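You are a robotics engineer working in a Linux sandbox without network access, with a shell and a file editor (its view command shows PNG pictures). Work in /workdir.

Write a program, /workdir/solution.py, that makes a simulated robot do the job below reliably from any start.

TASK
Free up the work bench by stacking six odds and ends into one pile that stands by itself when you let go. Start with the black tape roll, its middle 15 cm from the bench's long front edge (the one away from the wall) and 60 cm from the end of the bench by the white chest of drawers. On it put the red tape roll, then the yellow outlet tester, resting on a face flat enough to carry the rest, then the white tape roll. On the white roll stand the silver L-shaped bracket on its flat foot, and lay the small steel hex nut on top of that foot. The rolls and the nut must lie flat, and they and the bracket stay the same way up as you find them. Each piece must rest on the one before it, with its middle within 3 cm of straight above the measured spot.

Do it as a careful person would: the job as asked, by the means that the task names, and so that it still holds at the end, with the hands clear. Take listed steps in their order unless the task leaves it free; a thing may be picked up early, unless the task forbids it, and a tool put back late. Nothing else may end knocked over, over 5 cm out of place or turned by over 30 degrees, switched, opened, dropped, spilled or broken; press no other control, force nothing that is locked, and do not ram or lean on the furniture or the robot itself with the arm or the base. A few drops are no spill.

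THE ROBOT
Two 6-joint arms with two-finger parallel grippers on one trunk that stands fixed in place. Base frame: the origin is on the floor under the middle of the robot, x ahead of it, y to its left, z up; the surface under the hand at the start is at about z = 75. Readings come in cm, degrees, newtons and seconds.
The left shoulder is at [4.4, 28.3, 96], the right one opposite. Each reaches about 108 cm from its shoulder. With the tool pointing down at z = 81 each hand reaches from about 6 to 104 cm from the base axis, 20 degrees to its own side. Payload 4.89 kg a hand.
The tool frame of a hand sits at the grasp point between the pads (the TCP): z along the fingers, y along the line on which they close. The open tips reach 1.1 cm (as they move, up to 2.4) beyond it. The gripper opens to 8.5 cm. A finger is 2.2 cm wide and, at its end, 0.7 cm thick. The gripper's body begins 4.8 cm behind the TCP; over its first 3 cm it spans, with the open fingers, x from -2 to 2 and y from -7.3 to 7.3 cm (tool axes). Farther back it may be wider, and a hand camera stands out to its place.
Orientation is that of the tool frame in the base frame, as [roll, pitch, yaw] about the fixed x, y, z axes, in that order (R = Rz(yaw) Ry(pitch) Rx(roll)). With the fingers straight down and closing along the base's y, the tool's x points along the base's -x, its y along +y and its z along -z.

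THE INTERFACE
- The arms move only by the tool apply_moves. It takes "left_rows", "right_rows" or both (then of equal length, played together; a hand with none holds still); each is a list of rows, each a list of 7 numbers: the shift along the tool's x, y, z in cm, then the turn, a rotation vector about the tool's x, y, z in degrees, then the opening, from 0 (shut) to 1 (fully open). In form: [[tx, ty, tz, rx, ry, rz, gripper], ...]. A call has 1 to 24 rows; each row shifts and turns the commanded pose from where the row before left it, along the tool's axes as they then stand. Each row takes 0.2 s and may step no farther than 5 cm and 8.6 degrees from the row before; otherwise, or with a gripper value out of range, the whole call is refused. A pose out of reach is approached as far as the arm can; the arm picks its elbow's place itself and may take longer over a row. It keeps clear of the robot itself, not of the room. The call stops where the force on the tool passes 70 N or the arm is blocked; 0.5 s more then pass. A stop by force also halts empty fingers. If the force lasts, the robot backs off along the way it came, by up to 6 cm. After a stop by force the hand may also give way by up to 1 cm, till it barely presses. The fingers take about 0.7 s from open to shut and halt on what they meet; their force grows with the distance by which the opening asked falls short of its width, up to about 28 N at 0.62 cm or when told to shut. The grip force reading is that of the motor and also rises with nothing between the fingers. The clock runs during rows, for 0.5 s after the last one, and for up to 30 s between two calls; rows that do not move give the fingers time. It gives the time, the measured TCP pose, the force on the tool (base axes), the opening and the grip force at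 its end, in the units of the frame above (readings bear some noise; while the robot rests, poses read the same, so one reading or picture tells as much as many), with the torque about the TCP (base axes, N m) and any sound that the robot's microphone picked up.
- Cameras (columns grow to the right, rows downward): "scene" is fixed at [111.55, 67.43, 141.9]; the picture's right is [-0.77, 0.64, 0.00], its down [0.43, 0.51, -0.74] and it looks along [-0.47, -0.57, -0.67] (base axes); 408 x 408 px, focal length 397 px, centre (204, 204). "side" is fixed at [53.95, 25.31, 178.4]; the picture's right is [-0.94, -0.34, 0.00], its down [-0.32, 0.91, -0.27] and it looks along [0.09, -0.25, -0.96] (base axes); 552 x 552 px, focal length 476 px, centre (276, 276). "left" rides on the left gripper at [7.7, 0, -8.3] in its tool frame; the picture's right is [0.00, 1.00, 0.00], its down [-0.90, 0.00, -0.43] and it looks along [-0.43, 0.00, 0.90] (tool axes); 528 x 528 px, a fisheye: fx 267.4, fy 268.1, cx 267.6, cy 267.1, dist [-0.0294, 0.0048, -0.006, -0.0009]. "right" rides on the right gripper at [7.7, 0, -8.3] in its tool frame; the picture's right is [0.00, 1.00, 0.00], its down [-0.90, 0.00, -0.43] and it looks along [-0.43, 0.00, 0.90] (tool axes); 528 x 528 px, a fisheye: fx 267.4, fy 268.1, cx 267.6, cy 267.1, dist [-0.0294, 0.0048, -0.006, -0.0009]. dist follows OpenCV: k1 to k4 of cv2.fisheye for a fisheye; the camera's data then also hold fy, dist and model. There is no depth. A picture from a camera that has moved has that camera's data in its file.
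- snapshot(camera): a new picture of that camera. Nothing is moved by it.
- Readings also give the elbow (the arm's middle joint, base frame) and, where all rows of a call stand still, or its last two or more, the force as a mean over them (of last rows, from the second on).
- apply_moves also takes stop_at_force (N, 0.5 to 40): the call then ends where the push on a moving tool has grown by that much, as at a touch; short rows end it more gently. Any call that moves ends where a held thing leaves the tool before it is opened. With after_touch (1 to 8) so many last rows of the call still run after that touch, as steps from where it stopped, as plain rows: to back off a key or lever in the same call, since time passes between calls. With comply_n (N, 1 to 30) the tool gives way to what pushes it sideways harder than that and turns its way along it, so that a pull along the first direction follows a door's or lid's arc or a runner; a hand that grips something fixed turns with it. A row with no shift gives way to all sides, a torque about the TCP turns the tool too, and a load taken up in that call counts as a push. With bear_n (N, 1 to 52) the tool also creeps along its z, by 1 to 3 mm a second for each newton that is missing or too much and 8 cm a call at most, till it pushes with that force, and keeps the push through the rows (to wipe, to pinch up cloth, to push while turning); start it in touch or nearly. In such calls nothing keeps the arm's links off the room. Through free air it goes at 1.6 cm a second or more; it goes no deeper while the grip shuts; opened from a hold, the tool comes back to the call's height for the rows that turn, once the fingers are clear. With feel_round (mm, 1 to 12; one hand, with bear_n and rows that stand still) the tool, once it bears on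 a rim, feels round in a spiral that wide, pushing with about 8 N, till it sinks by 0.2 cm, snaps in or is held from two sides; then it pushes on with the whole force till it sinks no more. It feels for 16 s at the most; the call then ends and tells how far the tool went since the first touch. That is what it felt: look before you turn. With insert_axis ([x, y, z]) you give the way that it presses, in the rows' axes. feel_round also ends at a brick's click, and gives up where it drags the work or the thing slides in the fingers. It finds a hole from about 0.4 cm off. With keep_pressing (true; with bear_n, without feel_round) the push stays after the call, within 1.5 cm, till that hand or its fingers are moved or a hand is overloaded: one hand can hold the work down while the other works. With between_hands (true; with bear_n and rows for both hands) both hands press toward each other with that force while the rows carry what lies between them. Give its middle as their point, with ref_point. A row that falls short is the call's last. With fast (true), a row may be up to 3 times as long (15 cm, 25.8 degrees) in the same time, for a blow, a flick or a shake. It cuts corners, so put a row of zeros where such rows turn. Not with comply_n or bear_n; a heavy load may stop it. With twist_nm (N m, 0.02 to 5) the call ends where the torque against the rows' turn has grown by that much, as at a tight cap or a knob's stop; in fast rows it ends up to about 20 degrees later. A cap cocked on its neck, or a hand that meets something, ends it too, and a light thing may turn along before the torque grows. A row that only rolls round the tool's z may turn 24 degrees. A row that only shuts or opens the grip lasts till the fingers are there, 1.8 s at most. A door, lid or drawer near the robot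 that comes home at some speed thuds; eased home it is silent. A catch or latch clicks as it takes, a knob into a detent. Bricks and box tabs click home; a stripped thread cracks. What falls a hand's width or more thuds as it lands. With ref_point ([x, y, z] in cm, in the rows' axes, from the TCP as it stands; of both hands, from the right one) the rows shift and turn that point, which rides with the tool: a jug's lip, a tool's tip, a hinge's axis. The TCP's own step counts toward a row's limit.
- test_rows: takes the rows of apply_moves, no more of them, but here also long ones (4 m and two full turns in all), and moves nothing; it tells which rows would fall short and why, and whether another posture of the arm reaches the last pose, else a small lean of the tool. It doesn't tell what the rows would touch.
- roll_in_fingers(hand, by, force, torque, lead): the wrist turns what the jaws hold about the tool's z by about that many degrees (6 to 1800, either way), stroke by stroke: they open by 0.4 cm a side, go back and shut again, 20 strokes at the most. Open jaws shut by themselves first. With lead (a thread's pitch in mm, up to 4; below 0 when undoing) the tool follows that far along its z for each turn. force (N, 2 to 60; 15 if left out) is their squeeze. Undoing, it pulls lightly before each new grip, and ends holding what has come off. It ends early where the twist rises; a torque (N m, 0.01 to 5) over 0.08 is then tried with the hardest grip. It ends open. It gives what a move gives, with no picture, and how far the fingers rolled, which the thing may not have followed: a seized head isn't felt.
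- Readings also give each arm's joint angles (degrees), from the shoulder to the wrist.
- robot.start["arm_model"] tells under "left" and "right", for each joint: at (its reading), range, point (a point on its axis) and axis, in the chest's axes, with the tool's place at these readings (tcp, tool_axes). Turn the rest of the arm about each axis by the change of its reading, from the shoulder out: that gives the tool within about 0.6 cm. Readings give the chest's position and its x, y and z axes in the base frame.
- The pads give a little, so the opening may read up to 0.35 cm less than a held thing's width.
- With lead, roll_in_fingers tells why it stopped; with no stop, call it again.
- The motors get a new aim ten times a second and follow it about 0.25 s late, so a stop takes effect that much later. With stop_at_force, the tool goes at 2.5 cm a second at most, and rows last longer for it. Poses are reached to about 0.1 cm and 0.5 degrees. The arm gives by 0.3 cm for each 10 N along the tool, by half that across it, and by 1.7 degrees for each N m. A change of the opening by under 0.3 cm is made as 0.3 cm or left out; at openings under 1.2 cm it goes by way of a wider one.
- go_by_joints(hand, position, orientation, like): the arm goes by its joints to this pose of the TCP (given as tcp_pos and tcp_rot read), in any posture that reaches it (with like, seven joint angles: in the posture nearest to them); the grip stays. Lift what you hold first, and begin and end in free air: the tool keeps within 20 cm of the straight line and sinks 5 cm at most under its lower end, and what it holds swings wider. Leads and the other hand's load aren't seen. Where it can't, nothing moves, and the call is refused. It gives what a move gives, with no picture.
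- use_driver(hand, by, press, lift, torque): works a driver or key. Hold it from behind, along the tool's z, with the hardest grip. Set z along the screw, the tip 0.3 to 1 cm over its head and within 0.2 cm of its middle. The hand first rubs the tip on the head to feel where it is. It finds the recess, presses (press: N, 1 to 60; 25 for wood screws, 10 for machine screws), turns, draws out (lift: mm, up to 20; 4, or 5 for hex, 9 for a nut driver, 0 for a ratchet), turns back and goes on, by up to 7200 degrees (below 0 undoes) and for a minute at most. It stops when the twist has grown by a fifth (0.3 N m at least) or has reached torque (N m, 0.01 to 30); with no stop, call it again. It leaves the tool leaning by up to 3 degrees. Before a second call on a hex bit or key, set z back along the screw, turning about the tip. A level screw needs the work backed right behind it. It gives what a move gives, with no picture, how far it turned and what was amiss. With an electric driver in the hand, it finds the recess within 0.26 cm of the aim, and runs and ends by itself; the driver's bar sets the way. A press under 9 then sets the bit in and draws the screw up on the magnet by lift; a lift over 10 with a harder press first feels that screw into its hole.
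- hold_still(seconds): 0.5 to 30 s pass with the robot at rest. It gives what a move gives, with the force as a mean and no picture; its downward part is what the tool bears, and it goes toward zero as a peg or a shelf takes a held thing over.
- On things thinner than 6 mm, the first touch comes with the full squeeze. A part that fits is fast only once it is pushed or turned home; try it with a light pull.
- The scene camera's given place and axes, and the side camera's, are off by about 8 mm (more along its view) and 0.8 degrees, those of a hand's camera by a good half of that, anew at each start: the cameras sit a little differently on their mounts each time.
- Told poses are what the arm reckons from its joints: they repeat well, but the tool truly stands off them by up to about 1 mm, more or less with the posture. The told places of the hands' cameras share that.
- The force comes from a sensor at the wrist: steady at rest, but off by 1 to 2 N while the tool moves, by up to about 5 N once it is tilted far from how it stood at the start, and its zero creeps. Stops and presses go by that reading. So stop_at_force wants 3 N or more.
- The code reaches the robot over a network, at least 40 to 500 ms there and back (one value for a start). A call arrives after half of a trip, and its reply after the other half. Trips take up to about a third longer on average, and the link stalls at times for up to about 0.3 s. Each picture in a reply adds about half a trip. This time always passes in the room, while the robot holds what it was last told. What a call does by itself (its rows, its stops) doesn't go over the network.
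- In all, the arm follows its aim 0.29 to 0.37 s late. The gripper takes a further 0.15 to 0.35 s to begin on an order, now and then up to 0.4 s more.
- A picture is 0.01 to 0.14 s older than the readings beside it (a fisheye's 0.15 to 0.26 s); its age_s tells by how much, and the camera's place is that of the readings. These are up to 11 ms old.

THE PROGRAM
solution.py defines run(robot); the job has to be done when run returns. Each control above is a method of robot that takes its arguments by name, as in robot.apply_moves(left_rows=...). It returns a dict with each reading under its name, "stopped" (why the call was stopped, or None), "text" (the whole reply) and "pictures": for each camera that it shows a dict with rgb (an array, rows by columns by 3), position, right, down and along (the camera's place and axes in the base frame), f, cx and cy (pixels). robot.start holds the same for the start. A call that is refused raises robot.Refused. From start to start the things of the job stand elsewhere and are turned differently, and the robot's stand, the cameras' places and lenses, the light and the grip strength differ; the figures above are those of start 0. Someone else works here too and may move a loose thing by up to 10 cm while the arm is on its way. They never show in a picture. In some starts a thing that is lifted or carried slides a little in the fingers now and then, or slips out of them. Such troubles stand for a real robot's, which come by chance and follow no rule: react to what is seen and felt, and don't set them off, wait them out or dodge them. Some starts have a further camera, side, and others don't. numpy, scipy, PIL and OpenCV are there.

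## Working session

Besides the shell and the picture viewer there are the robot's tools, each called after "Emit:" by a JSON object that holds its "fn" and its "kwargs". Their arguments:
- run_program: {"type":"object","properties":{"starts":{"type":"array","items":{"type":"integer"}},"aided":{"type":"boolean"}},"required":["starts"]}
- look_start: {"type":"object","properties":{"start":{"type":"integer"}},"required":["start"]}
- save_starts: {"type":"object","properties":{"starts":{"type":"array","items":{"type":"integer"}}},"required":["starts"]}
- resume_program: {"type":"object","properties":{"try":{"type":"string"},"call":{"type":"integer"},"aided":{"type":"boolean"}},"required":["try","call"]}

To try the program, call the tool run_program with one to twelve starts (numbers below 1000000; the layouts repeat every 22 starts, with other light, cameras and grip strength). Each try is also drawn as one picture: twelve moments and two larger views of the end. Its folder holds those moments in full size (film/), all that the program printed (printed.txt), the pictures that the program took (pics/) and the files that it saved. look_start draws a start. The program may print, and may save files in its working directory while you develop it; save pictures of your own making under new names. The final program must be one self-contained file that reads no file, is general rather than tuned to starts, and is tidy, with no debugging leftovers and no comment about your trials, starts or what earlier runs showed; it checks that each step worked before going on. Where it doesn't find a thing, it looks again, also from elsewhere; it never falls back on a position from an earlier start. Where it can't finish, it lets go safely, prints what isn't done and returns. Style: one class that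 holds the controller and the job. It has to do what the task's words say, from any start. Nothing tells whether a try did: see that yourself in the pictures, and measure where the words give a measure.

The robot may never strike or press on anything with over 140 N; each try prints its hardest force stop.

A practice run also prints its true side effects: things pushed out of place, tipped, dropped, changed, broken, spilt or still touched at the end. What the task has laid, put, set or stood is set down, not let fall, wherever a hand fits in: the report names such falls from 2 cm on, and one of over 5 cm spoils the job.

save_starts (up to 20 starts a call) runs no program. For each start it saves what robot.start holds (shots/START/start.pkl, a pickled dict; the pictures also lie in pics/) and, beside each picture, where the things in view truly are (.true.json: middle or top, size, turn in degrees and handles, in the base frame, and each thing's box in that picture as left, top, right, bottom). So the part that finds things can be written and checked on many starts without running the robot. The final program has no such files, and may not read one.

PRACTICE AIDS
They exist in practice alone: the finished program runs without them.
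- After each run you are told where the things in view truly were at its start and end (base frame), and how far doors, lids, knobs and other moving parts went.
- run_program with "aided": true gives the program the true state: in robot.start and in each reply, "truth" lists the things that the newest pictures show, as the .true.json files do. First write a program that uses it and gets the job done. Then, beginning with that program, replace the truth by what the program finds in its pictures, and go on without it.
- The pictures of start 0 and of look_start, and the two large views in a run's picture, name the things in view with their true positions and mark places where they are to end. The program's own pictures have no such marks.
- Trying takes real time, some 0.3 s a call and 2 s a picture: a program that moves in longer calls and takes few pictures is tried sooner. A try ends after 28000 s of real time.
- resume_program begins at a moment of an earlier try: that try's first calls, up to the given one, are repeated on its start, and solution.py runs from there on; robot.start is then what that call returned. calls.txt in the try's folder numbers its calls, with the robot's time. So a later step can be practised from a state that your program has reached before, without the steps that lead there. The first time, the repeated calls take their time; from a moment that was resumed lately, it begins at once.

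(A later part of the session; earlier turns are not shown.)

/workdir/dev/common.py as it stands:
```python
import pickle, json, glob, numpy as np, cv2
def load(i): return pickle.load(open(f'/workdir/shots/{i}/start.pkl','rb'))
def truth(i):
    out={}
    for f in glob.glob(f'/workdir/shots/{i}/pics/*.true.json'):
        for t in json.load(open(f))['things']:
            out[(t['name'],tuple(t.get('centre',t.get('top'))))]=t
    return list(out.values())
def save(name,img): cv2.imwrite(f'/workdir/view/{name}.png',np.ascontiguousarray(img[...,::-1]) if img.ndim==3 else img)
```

Emit:
{"fn": "run_program", "kwargs": {"starts": [0], "aided": true}}

```text
start 0: the program ran to its end; ended at 48 s after 34 calls; force stops 0; side effects: none; picture: runs/003_start0/film.png
truly, at the start (base frame, cm): insulating tape middle [60.2, -17.6, 75.9], turned 153.0 degrees; bench top top [113.1, 12.7, 75.0], turned -135.0 degrees; insulating tape middle [61.2, -4.7, 75.9], turned -6.0 degrees; outlet tester middle [74.2, -10.5, 76.3], turned -135.0 degrees; insulating tape middle [51.8, -10.8, 75.9], turned -38.0 degrees; angle bracket middle [83.6, 22.2, 78.0], turned 99.0 degrees; nut middle [95.9, 38.2, 75.4], turned 134.0 degrees; plug-in lampholder middle [77.4, -27.2, 80.3], turned -135.0 degrees; reset button middle [74.0, -29.3, 79.2], slid to -0.0 (shut 0.0, open 0.3); power block switch middle [70.6, -34.0, 79.4], turned to -12.0 degrees (shut -12.0, open 12.0); test button middle [75.4, -30.7, 79.2], slid to -0.0 (shut 0.0, open 0.3); dimmer knob middle [65.6, -39.1, 79.7], turned to 135.0 degrees (shut -135.0, open 135.0); pliers middle [58.9, -37.6, 75.8], turned 43.0 degrees; voltage pen middle [87.4, -30.8, 75.9], turned 54.0 degrees; cross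 screwdriver middle [72.1, -47.4, 76.5], turned -129.0 degrees; battery cap middle [91.8, -24.8, 75.9], turned 54.0 degrees
truly, at the end (base frame, cm): insulating tape middle [60.2, -17.6, 75.9], turned 153.0 degrees; bench top top [113.1, 12.7, 75.0], turned -135.0 degrees; insulating tape middle [61.2, -4.7, 75.9], turned -6.0 degrees; outlet tester middle [74.2, -10.5, 76.3], turned -135.0 degrees; insulating tape middle [51.8, -10.8, 75.9], turned -38.0 degrees; angle bracket middle [83.6, 22.2, 78.0], turned 99.0 degrees; nut middle [95.9, 38.2, 75.4], turned 134.0 degrees; dimmer knob middle [65.6, -39.1, 79.7], turned to 135.0 degrees (shut -135.0, open 135.0); power block switch middle [70.6, -34.0, 79.4], turned to -12.0 degrees (shut -12.0, open 12.0); pliers middle [58.9, -37.6, 75.8], turned 43.0 degrees; reset button middle [74.0, -29.3, 79.2], slid to -0.0 (shut 0.0, open 0.3); test button middle [75.4, -30.7, 79.2], slid to -0.0 (shut 0.0, open 0.3); plug-in lampholder middle [77.4, -27.2, 80.3], turned -135.0 degrees; cross screwdriver middle [72.1, -47.4, 76.5], turned -129.0 degrees; split cord end middle [115.0, 17.7, 75.2], turned -135.0 degrees; extension cord middle [115.3, 17.4, 75.4]
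truly, parts that move: reset button slides from 0 (shut) to 3 (open) mm: -0 at the start, -0 to -0 on the way, -0 at the end; power block switch turns from -12 (shut) to 12 (open) degrees: -12 at the start, -12 to -12 on the way, -12 at the end; test button slides from 0 (shut) to 3 (open) mm: -0 at the start, -0 to -0 on the way, -0 at the end; dimmer knob turns from -135 (shut) to 135 (open) degrees: 135 at the start, 135 to 135 on the way, 135 at the end; voltage pen button slides from 0 (shut) to 2 (open) mm: -0 at the start, -0 to -0 on the way, -0 at the end; fourth lampholder turns from -2 (shut) to 2 (open) degrees: 0 at the start, 0 to 0 on the way, 0 at the end
 [-0.04 -0.1   0.09] [ 0.   0.1 -0.1] None [] t 28.0 1.3 [2.7, 46.0, 0.0, 45.8, 91.7, 90.0, 2.7]
l0 ['stopped', 'text', 'taken', 'truth', 'pictures'] 0.8
left -> [83.6 22.2 87. ] err [ 0.06  0.01 -0.04] [ 0.  -0.  -0.1] None [] t 29.7 0.7 [4.6, 48.8, 0.0, 60.3, 109.1, 90.0, 4.7]
br ['stopped', 'text', 'taken', 'truth', 'pictures'] 0.8
left -> [83.6 22.2 87. ] err [ 0.01  0.05 -0.04] [-0.1 -0.1  0.2] None [] t 33.0 1.4 [4.6, 48.7, 0.0, 60.4, 109.1, 90.0, 94.4]
br2 ['stopped', 'text', 'taken', 'truth', 'pictures'] 1.1
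left -> [83.6 22.2 87. ] err [ 0.01  0.09 -0.08] [-0.1 -0.4  0.2] None [] t 37.9 1.8 [4.5, 48.5, 0.0, 60.9, 109.7, 89.6, -65.7]
br3 ['stopped', 'text', 'taken', 'truth', 'pictures'] 0.8
left -> [95.9 38.2 87. ] err [0.02 0.04 0.2 ] [-0.  -0.1 -0. ] None [] t 40.6 1.1 [-6.2, 69.4, 0.0, 20.0, 89.4, 90.0, -6.2]
left -> [95.9 38.2 81. ] err [-0.08  0.02 -0.1 ] [-0.  -0.   0.1] None [] t 41.7 0.8 [-6.2, 70.5, 0.0, 27.0, 97.4, 90.0, -6.3]
nut ['stopped', 'text', 'taken', 'truth', 'pictures'] 0.8
left -> [88. 32. 81.] err [ 0.03 -0.05  0.  ] [-0.4  0.  -0.3] None [] t 43.8 1.1 [-2.2, 55.9, 0.0, 56.1, 112.0, 90.4, -1.9]
left -> [88. 32. 76.] err [ 0.05 -0.05  1.38] [ 0.   0.3 -0.3] stopped in row 10 (left hand): the force on the tool changed by as much as was asked; the commanded pose now lies on the row's line, as far along as the tool got [] t 46.5 1.7 [-2.3, 58.4, 0.0, 56.7, 114.8, 90.1, -2.0]
t: 46.5
left_tcp_pos: [88.05, 31.95, 77.38]
left_tcp_rot: [180.0, -0.3, -179.7]
left_wrist_force: [0.1, 0.0, 1.4]
left_torque: [-0.01, -0.02, 0.0]
left_width: 0.0
left_grip_force: 20.9
left_joint angles: [-2.3, 58.4, 0.0, 56.7, 114.8, 90.1, -2.0]
left_elbow: [42.19, 42.8, 118.3]
right_tcp_pos: [60.02, -34.91, 105.14]
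right_tcp_rot: [-179.9, 0.0, -179.7]
right_wrist_force: [-0.5, 0.7, -0.1]
right_torque: [-0.09, -0.08, 0.01]
right_width: 8.52
right_grip_force: 0.1
right_joint angles: [-6.7, 6.3, 0.0, 96.9, 103.2, 90.1, -7.1]
right_elbow: [10.7, -41.79, 138.19]
left joints allow a turn about the tool's z of: [170.0, -170.0]
chest position: [-0.0, 0.01, 96.0]
chest axes: [[1.0, 0.0, 0.0], [0.0, 1.0, 0.0], [0.0, 0.0, 1.0]]
stopped in row 10 (left hand): the force on the tool changed by as much as was asked; the commanded pose now lies on the row's line, as far along as the tool got
touch ['stopped', 'text', 'taken', 'truth', 'pictures'] 1.1
left -> [88. 32. 90.] err [-0.04  0.01 -0.04] [ 0.3 -0.1  0.2] None [] t 48.2 0.9 [-2.5, 51.2, 0.0, 51.3, 102.6, 89.7, -2.6]
```

```bash
cd /workdir; ls runs/003_start0 runs/003_start0/pics | head -70; head -c 3500 runs/003_start0/printed.txt; head -20 runs/003_start0/calls.txt; cd dev; python3 -c "
from common import *
L=pickle.load(open('../runs/003_start0/log.pkl','rb'))
ims=[l[3]['rgb'] for l in L]
print([l[0] for l in L])
ims+= [ims[0]*0]*(16-len(ims))
save('e1',np.vstack([np.hstack(ims[r*3:r*3+3]) for r in range(3)]))
save('e2',np.vstack([np.hstack(ims[9+r*3:9+r*3+3]) for r in range(2)]))
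"
```

```text
runs/003_start0:
calls.txt
film
film.png
log.pkl
pics
printed.txt
solution.py

runs/003_start0/pics:
000_left.json
000_left.png
000_right.json
000_right.png
000_scene.json
000_scene.png
000_side.json
000_side.png
002_right.json
002_right.png
004_right.json
004_right.png
007_right.json
007_right.png
009_right.json
009_right.png
012_right.json
012_right.png
014_right.json
014_right.png
017_right.json
017_right.png
019_right.json
019_right.png
021_right.json
021_right.png
025_left.json
025_left.png
027_left.json
027_left.png
030_left.json
030_left.png
032_left.json
032_left.png
036_left.json
036_left.png
040_left.json
040_left.png
right -> [ 62. -10. 100.] err [-0.04  0.02 -0.05] [ 0.1 -0.  -0. ] None [] t 1.7 0.8 [17.8, 21.5, 0.0, 85.4, 106.9, 90.1, 17.8]
t: 1.7
left_tcp_pos: [51.01, 23.27, 104.19]
left_tcp_rot: [-180.0, 0.0, -179.9]
left_wrist_force: [-0.2, -0.4, -0.1]
left_torque: [0.05, -0.02, 0.0]
left_width: 8.52
left_grip_force: 0.0
left_joint angles: [6.6, -1.4, 0.0, 106.3, 104.9, 90.0, 6.7]
left_elbow: [4.92, 41.39, 138.5]
right_tcp_pos: [61.96, -9.98, 99.95]
right_tcp_rot: [-179.9, 0.0, -180.0]
right_wrist_force: [-0.3, -0.3, 0.4]
right_torque: [0.06, -0.05, 0.01]
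right_width: 8.52
right_grip_force: 0.0
right_joint angles: [17.8, 21.5, 0.0, 85.4, 106.9, 90.1, 17.8]
right_elbow: [20.58, -36.61, 135.61]
right joints allow a turn about the tool's z of: [150.0, -190.0]
chest position: [-0.0, 0.01, 96.0]
chest axes: [[1.0, 0.0001, 0.0], [-0.0001, 1.0, 0.0], [0.0, 0.0, 1.0]]
a ['stopped', 'text', 'taken', 'truth', 'pictures'] 0.8
right -> [ 62. -10. 100.] err [-0.03 -0.02  0.08] [-0.1  0.  -0.2] None [] t 4.2 0.8 [17.7, 21.4, 0.0, 85.3, 106.7, 89.9, -42.5]
b ['stopped', 'text', 'taken', 'truth', 'pictures'] 0.8
right -> [ 62. -10. 100.] err [-0.04 -0.01 -0.02] [ 0.  -0.1  0. ] None [] t 8.3 1.6 [17.8, 21.5, 0.0, 85.4, 106.8, 90.1, 77.8]
c ['stopped', 'text', 'taken', 'truth', 'pictures'] 1.1
right -> [ 45. -20. 100.] err [ 0.03  0.04 -0.13] [-0.2 -0.1 -0. ] None [] t 10.9 1.1 [12.0, -5.1, 0.0, 116.5, 111.5, 89.8, 11.9]
corner ['stopped', 'text', 'taken', 'truth', 'pictures'] 0.8
right -> [ 74.2 -10.5  84. ] err [ 0.08 -0.04  0.02] [-0.1 -0.1  0.2] None [] t 13.6 1.2 [14.4, 43.7, 0.0, 74.4, 118.1, 89.8, -30.3]
tester ['stopped', 'text', 'taken', 'truth', 'pictures'] 1.0
right -> [ 74.2 -10.5  84. ] err [-0.05 -0.01  0.  ] [-0.  -0.2 -0.1] None [] t 16.9 1.2 [14.6, 43.6, 0.0, 74.7, 118.4, 90.2, 59.5]
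tester2 ['stopped', 'text', 'taken', 'truth', 'pictures'] 0.7
right -> [73. -3. 82.] err [-0.03 -0.04  0.06] [ 0.19  0.2  -0.16] None [] t 18.8 0.8 [30.1, 49.9, 0.0, 76.2, 135.9, 123.5, 72.1]
tester3 ['stopped', 'text', 'taken', 'truth', 'pictures'] 1.0
right -> [61.2 -4.7 82. ] err [-0.03  0.01 -0.03] [-0.1 -0.1  0.1] None [] t 21.3 0.9 [22.4, 35.4, 0.0, 93.4, 128.9, 90.0, 22.6]
red ['stopped', 'text', 'taken', 'truth', 'pictures'] 0.8
right -> [ 60.2 -17.6  82. ] err [ 0.03  0.01 -0.03] [-0.2 -0.1  0.2] None [] t 23.0 0.7 [11.2, 27.8, 0.0, 106.6, 134.5, 89.8, 11.4]
black ['stopped', 'text', 'taken', 'truth', 'pictures'] 0.9
right -> [ 60. -35. 105.] err [0.04 0.08 0.15] [-0.  -0.1 -0.3] None [] t 25.4 1.0 [-6.8, 6.2, 0.0, 96.9, 103.3, 90.0, -7.1]
left -> [ 85.  25. 100.] err [-0.04 -0.1   0.09] [ 0.   0.1 -0.1] None [] t 28.0 1.3 [2.7, 46.0, 0.0, 45.8, 91.7, 90.0, 2.7]
l0 ['stopped', 'text', 'taken', 'truth', 'pictures'] 0.8
left -> [83.6 22.2 87. ] err [ 0.06  0.01 -0.04] [ 0.  -0.  -0.1] None [] t 29.7 0.7 [4.6, 48.8, 0.0, 60.3, 109.1, 90.0, 4.7]
br ['stopped', 'text', 'taken', 'truth', 'pictures'] 0.8
left -> [83.6 22.2 87. ] err [ 0.01  0.05 -0.04] [-0.1 -0.1  0.2] None [] t 33.0 1.4 [4.6, 48.7, 0.0, 60.4, 109.1, 90.0, 94.4]
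br2 ['stopped', 'text', 'taken', 'truth', 'pictures'] 1.1
left -> [83.6 22.2 87. ] err [ 0.01  0.09 -0.08] [-0.1 -0.4  0.2] None [] t 37.9 1.8 [4.5, 48.5, 0.0, 60.9, 109.7, 89.6, -65.7]
br3 ['stopped', 'text', 'taken', 'truth', 'pictures'] 0.8
left -> [95.9 38.2 87. ] err [0.02 0.04 0.2 ] [-0.  -0.1 -0. ] None [] t 40.6 1.1 [-6.2, 69.4, 0.0, 20.0, 89.4, 90.0, -6.2]
left -> [95.9 38.2 81. ] err [-0.08  0.02 -0.1 ] [-0.  -0.   0.1] None [] 1 1.7 s apply_moves
2 1.8 s snapshot
3 4.2 s apply_moves
4 4.3 s snapshot
5 8.3 s apply_moves
6 8.4 s snapshot
7 10.9 s apply_moves
8 11.0 s snapshot
9 13.6 s apply_moves
10 13.7 s snapshot
11 16.9 s apply_moves
12 17.0 s snapshot
13 18.8 s apply_moves
14 18.9 s snapshot
15 21.3 s apply_moves
16 21.4 s snapshot
17 23.0 s apply_moves
18 23.1 s snapshot
19 25.4 s apply_moves
20 28.0 s apply_moves
['a', 'b', 'c', 'corner', 'tester', 'tester2', 'tester3', 'red', 'black', 'l0', 'br', 'br2', 'br3', 'nut', 'touch']
```

View /workdir/view/e1.png

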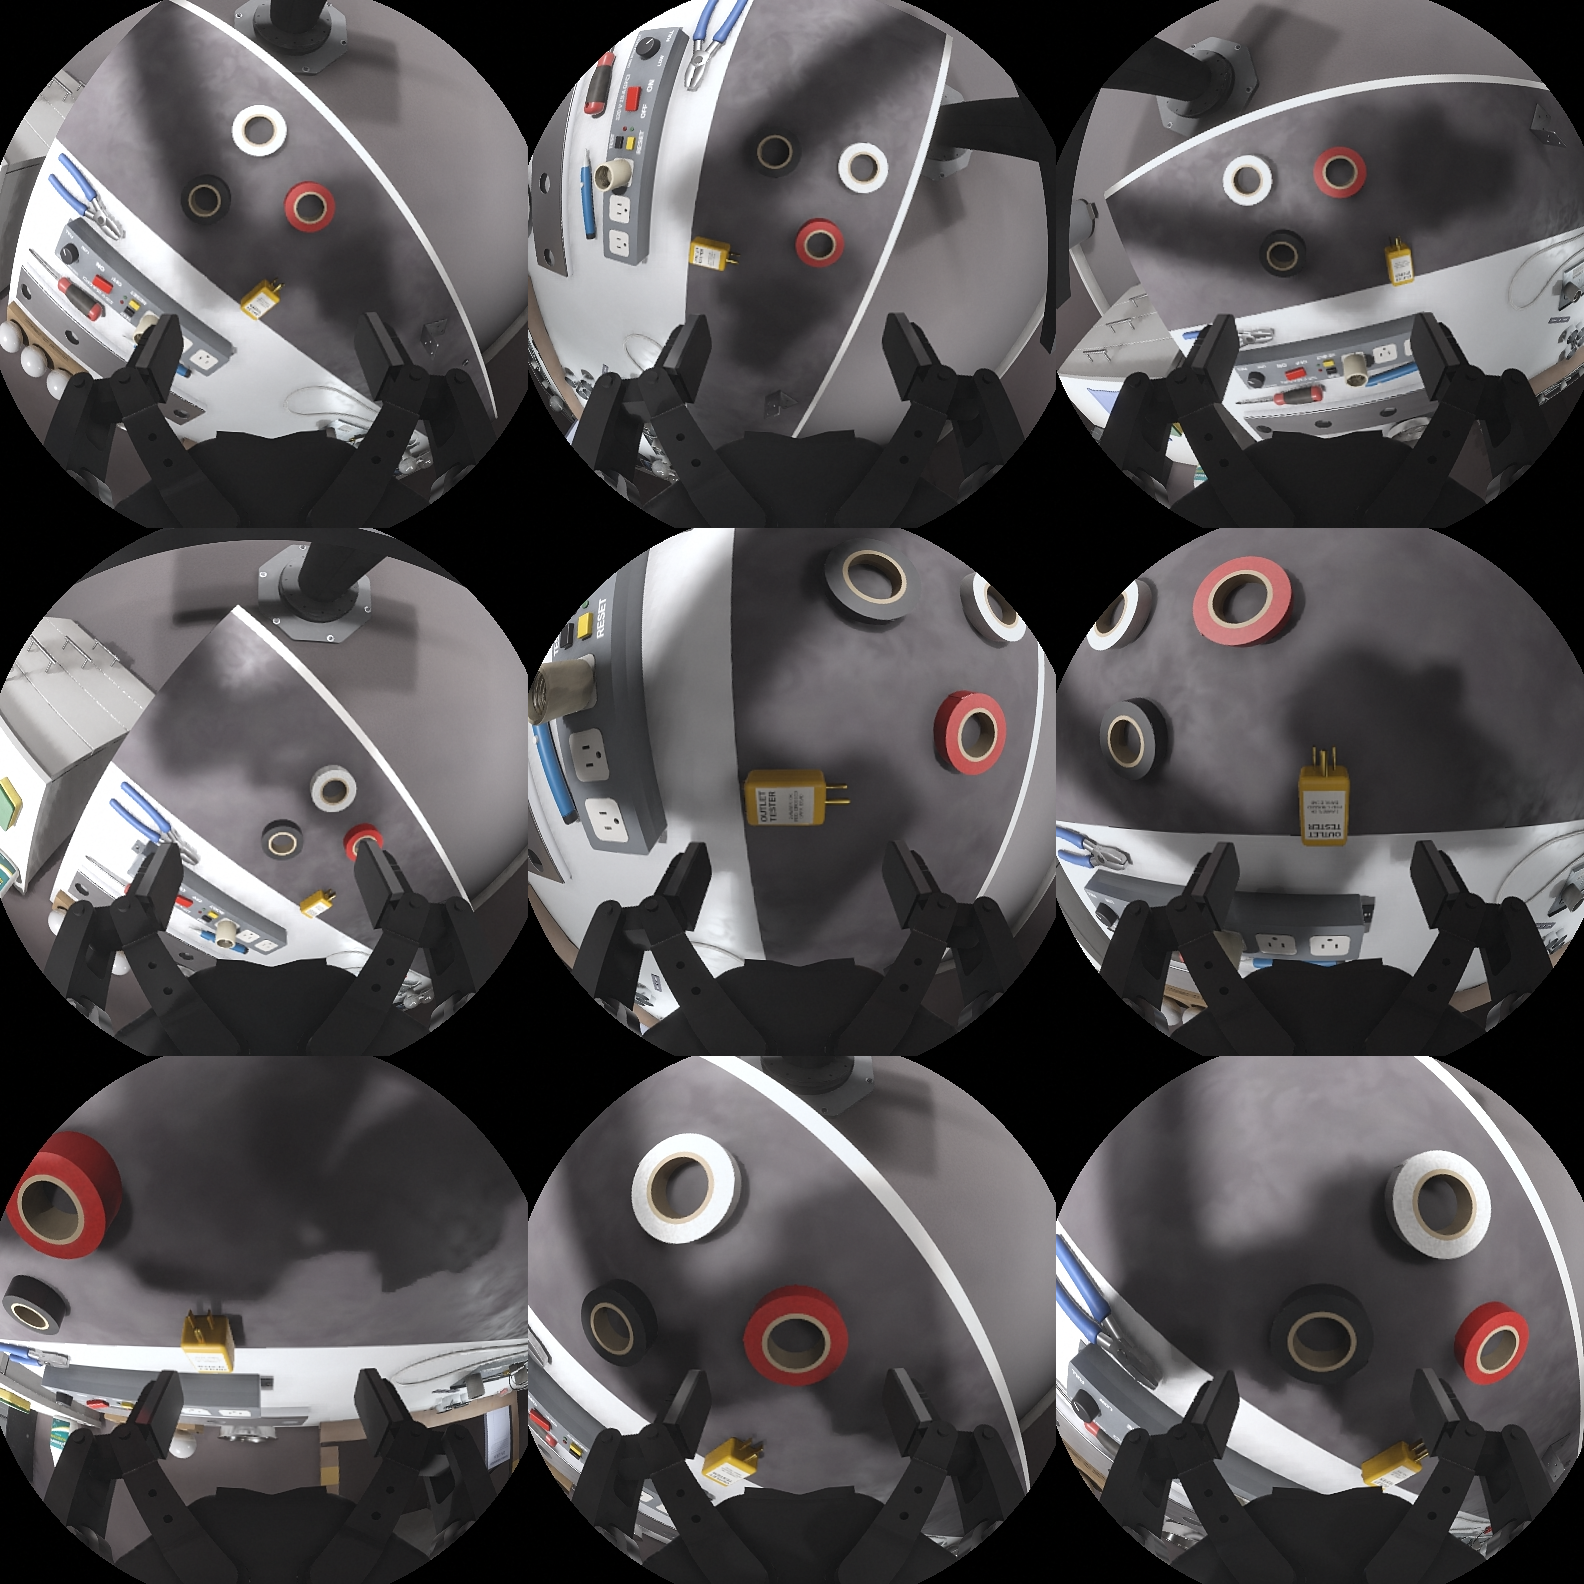

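View /workdir/view/e2.png

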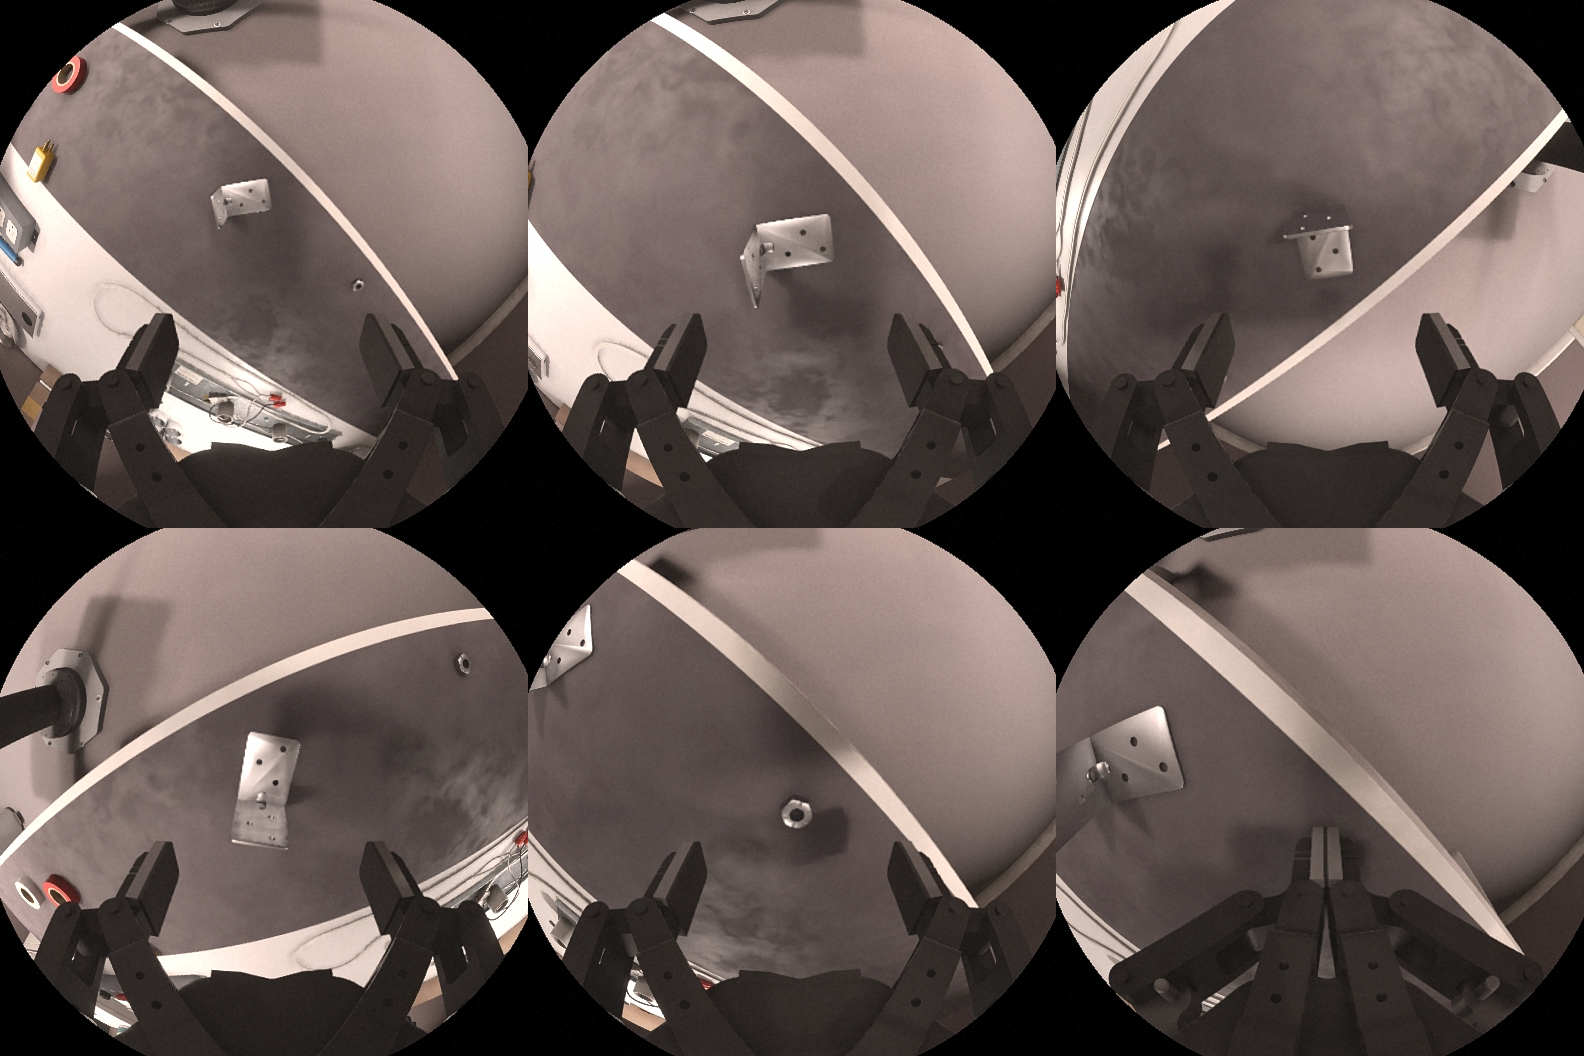

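```bash
cd /workdir/dev; cat >> common.py <<'E'
from scipy.spatial.transform import Rotation as Rot
def project(cam,P):
    P=np.asarray(P,float)-cam['position']
    x,y,z=P@cam['right'],P@cam['down'],P@cam['along']
    if cam.get('model')=='fisheye':
        r=np.hypot(x,y)+1e-9; th=np.arctan2(r,z); k=cam['dist']; t2=th*th
        d=th*(1+t2*(k[0]+t2*(k[1]+t2*(k[2]+t2*k[3]))))/r
        return np.stack([cam['cx']+cam['f']*x*d,cam['cy']+cam['fy']*y*d],-1)
    return np.stack([cam['cx']+cam['f']*x/z,cam['cy']+cam['f']*y/z],-1)
def ortho(cam,c,half,res,z,yaw=0):
    n=int(2*half/res); g=(np.arange(n)-(n-1)/2)*res
    U,V=np.meshgrid(g,-g); a=np.radians(yaw)
    P=np.stack([c[0]+U*np.cos(a)-V*np.sin(a),c[1]+U*np.sin(a)+V*np.cos(a),np.full_like(U,z)],-1)
    uv=project(cam,P).astype(np.float32)
    return cv2.remap(cam['rgb'],uv[...,0],uv[...,1],cv2.INTER_CUBIC)
def grid(im,res,step=1):
    im=im.copy(); n=im.shape[0]
    for k in range(-50,51):
        p=int(round((n-1)/2+k*step/res))
        if 0<=p<n:
            im[p,::4]=(0,255,0) if k==0 else (0,160,255); im[::4,p]=(0,255,0) if k==0 else (0,160,255)
    return im
E
python3 -c "
from common import *
L={l[0]:l[3] for l in pickle.load(open('../runs/003_start0/log.pkl','rb'))}
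print({k:v for k,v in L['a'].items() if k!='rgb'})
r=0.025
o=[ortho(L['tester'],(74.2,-10.5),5,r,77.7,-45),ortho(L['tester2'],(74.2,-10.5),5,r,77.7,-45),ortho(L['red'],(61.2,-4.7),5,r,76.9),ortho(L['black'],(60.2,-17.6),5,r,76.9),
ortho(L['br'],(83.6,22.2),5,r,75.2,99),ortho(L['br3'],(83.6,22.2),5,r,75.2,99),ortho(L['touch'],(83.6,22.2),5,r,75.2,99),ortho(L['nut'],(95.9,38.2),5,r,75.8,134),
ortho(L['a'],(27.55,-23.36),5,r,75,45),ortho(L['b'],(27.55,-23.36),5,r,75,45),ortho(L['c'],(27.55,-23.36),5,r,75,45),ortho(L['corner'],(27.55,-23.36),5,r,75,45)]
o=[grid(x,r) for x in o]
save('o',np.vstack([np.hstack(o[k*4:k*4+4]) for k in range(3)]))
"
```

```text
{'position': array([ 54.25,  -9.88, 108.25]), 'right': array([-3.e-04,  1.e+00,  1.e-04]), 'down': array([9.032e-01, 3.000e-04, 4.292e-01]), 'along': array([ 4.292e-01,  1.000e-04, -9.032e-01]), 'f': 267.4, 'cx': 267.6, 'cy': 267.1, 'fy': 268.1, 'dist': array([-0.0294,  0.0048, -0.006 , -0.0009]), 'model': 'fisheye', 'age_s': 0.219}
```

View /workdir/view/o.png

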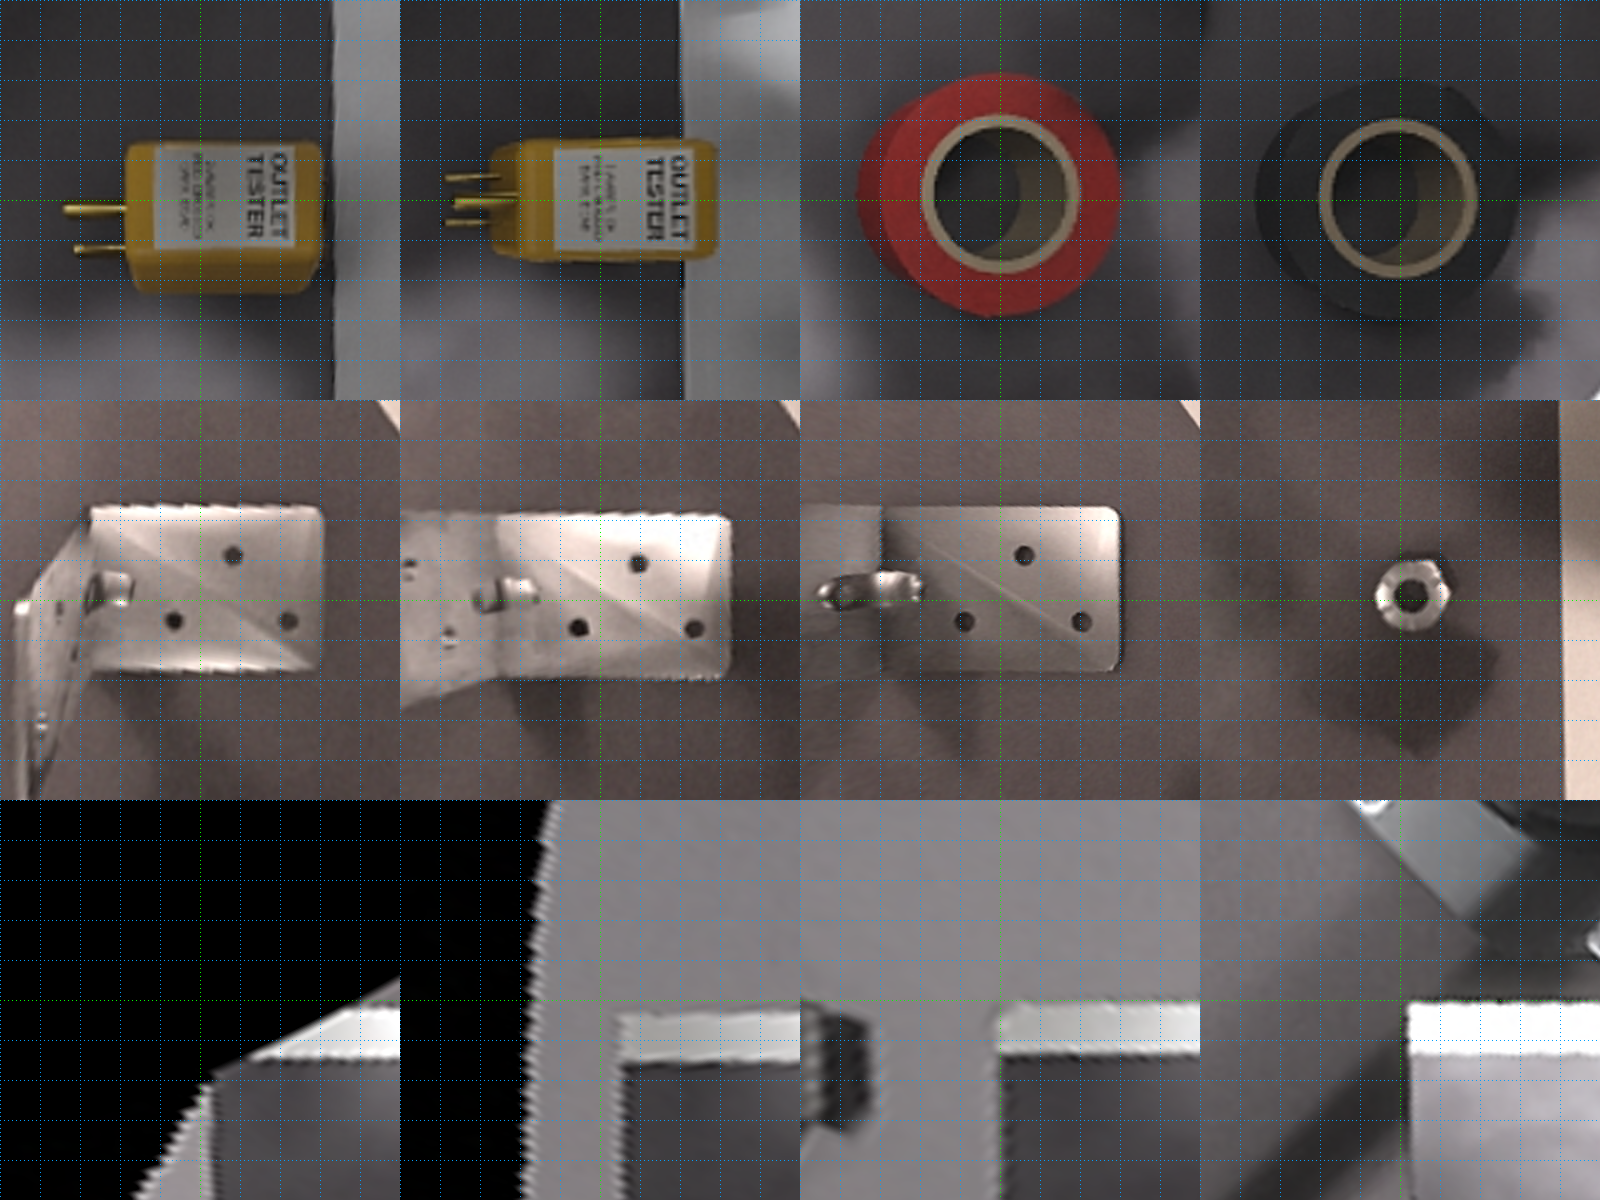

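```bash
cd /workdir/dev; python3 -c "
from common import *
a=np.array([1,1])/2**.5; b=np.array([1,-1])/2**.5
for i in range(22):
    T=truth(i); B=[t for t in T if t['name']=='bench top'][0]
    c=np.array(B['top'][:2])-86*a-35*b; sp=c+60*a+15*b
    s=f'{i:2d} spot {sp.round(1)} R{np.hypot(*(sp-[6,-42])):.0f} L{np.hypot(*(sp-[6,42])):.0f} '
    for t in sorted(T,key=lambda t:t['name']):
        if t['name'] in('insulating tape','outlet tester','angle bracket','nut'):
            p=np.array(t['centre'][:2]); s+=f\"| {t['name'][:3]} {(p-c)@a:.0f},{(p-c)@b:.0f} \"
            if t['name'][0] in 'an': s+=f'L{np.hypot(*(p-[6,42])):.0f} '
    print(s)
names={}
for i in range(22):
    T=truth(i); B=[t for t in T if t['name']=='bench top'][0]
    c=np.array(B['top'][:2])-86*a-35*b
    for t in T:
        if 'centre' in t and t['name'] not in('insulating tape','outlet tester','angle bracket','nut'):
            p=np.array(t['centre'][:2]); names.setdefault((t['name'],round((p-c)@a/3)*3,round((p-c)@b/3)*3),(t.get('size'),t.get('foot_top_z')))
for k,v in sorted(names.items()):
    if k[2]<50: print(k,v)
ims=[load(i)['pictures']['right']['rgb'] for i in range(12)]
save('r0',cv2.resize(np.vstack([np.hstack(ims[r*4:r*4+4]) for r in range(3)]),None,fx=.75,fy=.75,interpolation=cv2.INTER_AREA))
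"
```

```text
 0 spot [80.6  8.5] R90 L82 | ang 72,7 L80 | ins 27,19 | ins 37,11 | ins 26,8 | nut 92,5 L90 | out 42,24 
 1 spot [73.6  8.5] R84 L75 | ang 87,13 L86 | ins 30,16 | ins 40,11 | ins 27,7 | nut 73,4 L71 | out 42,24 
 2 spot [80.6  8.5] R90 L82 | ang 75,6 L80 | ins 28,29 | ins 38,10 | ins 28,14 | nut 68,1 L72 | out 42,24 
 3 spot [77.1  5. ] R85 L80 | ang 84,22 L96 | ins 29,30 | ins 44,10 | ins 30,10 | nut 85,15 L91 | out 42,24 
 4 spot [73.6  1.5] R80 L79 | ang 81,24 L94 | ins 27,21 | ins 40,9 | ins 30,12 | nut 86,6 L81 | out 42,24 
 5 spot [77.1  5. ] R85 L80 | ang 70,20 L88 | ins 27,17 | ins 40,8 | ins 25,5 | nut 86,8 L86 | out 42,24 
 6 spot [77.1  5. ] R85 L80 | ang 72,15 L84 | ins 27,25 | ins 38,9 | ins 26,12 | nut 65,7 L74 | out 42,24 
 7 spot [77.1  5. ] R85 L80 | ang 69,12 L81 | ins 28,23 | ins 43,6 | ins 29,7 | nut 74,23 L93 | out 42,24 
 8 spot [84.2  5. ] R91 L87 | ang 93,6 L95 | ins 30,16 | ins 44,6 | ins 31,6 | nut 78,6 L86 | out 42,24 
 9 spot [77.1 12.1] R89 L77 | ang 90,20 L97 | ins 29,20 | ins 37,6 | ins 28,8 | nut 79,14 L85 | out 42,24 
10 spot [73.6  8.5] R84 L75 | ang 62,5 L67 | ins 28,25 | ins 38,9 | ins 27,10 | nut 85,1 L76 | out 42,24 
11 spot [77.1  5. ] R85 L80 | ang 87,19 L96 | ins 27,18 | ins 42,6 | ins 28,6 | nut 71,25 L93 | out 42,24 
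12 spot [80.6  8.5] R90 L82 | ang 96,7 L94 | ins 30,29 | ins 36,9 | ins 27,9 | nut 66,3 L73 | out 42,24 
13 spot [77.1  5. ] R85 L80 | ang 93,19 L98 | ins 28,28 | ins 43,9 | ins 32,9 | nut 74,23 L92 | out 42,24 
14 spot [77.1  5. ] R85 L80 | ang 99,9 L95 | ins 27,20 | ins 43,10 | ins 25,7 | nut 74,16 L87 | out 42,24 
15 spot [73.6  1.5] R80 L79 | ang 76,8 L78 | ins 27,32 | ins 38,10 | ins 23,10 | nut 60,25 L89 | out 42,24 
16 spot [80.6  8.5] R90 L82 | ang 72,6 L79 | ins 27,28 | ins 39,10 | ins 27,9 | nut 85,1 L82 | out 42,24 
17 spot [77.1  5. ] R85 L80 | ang 84,15 L90 | ins 27,18 | ins 36,11 | ins 28,8 | nut 85,3 L81 | out 42,24 
18 spot [80.6  1.5] R86 L85 | ang 87,21 L102 | ins 29,27 | ins 39,7 | ins 27,6 | nut 68,8 L81 | out 42,24 
19 spot [73.6  8.5] R84 L75 | ang 99,20 L99 | ins 28,24 | ins 37,10 | ins 28,8 | nut 86,6 L80 | out 42,24 
20 spot [80.6  8.5] R90 L82 | ang 87,6 L88 | ins 29,17 | ins 42,8 | ins 27,5 | nut 66,9 L78 | out 42,24 
21 spot [73.6  1.5] R80 L79 | ang 71,25 L92 | ins 30,20 | ins 43,8 | ins 29,5 | nut 58,24 L87 | out 42,24 
('battery cap', 45, 45) ([1.8, 1.8, 0.6], [75.0, 76.9])
('cross screwdriver', 15, 48) ([20.4, 3.4, 3.1], [75.0, 78.1])
('dimmer knob', 15, 39) (None, None)
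('pliers', 12, 33) ([17.3, 4.0, 1.6], [74.8, 76.7])
('plug-in lampholder', 33, 39) ([3.5, 3.5, 5.7], [77.4, 83.1])
('power block switch', 24, 39) (None, None)
('reset button', 30, 36) (None, None)
('test button', 30, 39) (None, None)
('voltage pen', 36, 48) ([1.9, 1.8, 14.1], [75.0, 76.9])
('voltage pen button', 36, 48) (None, None)
```

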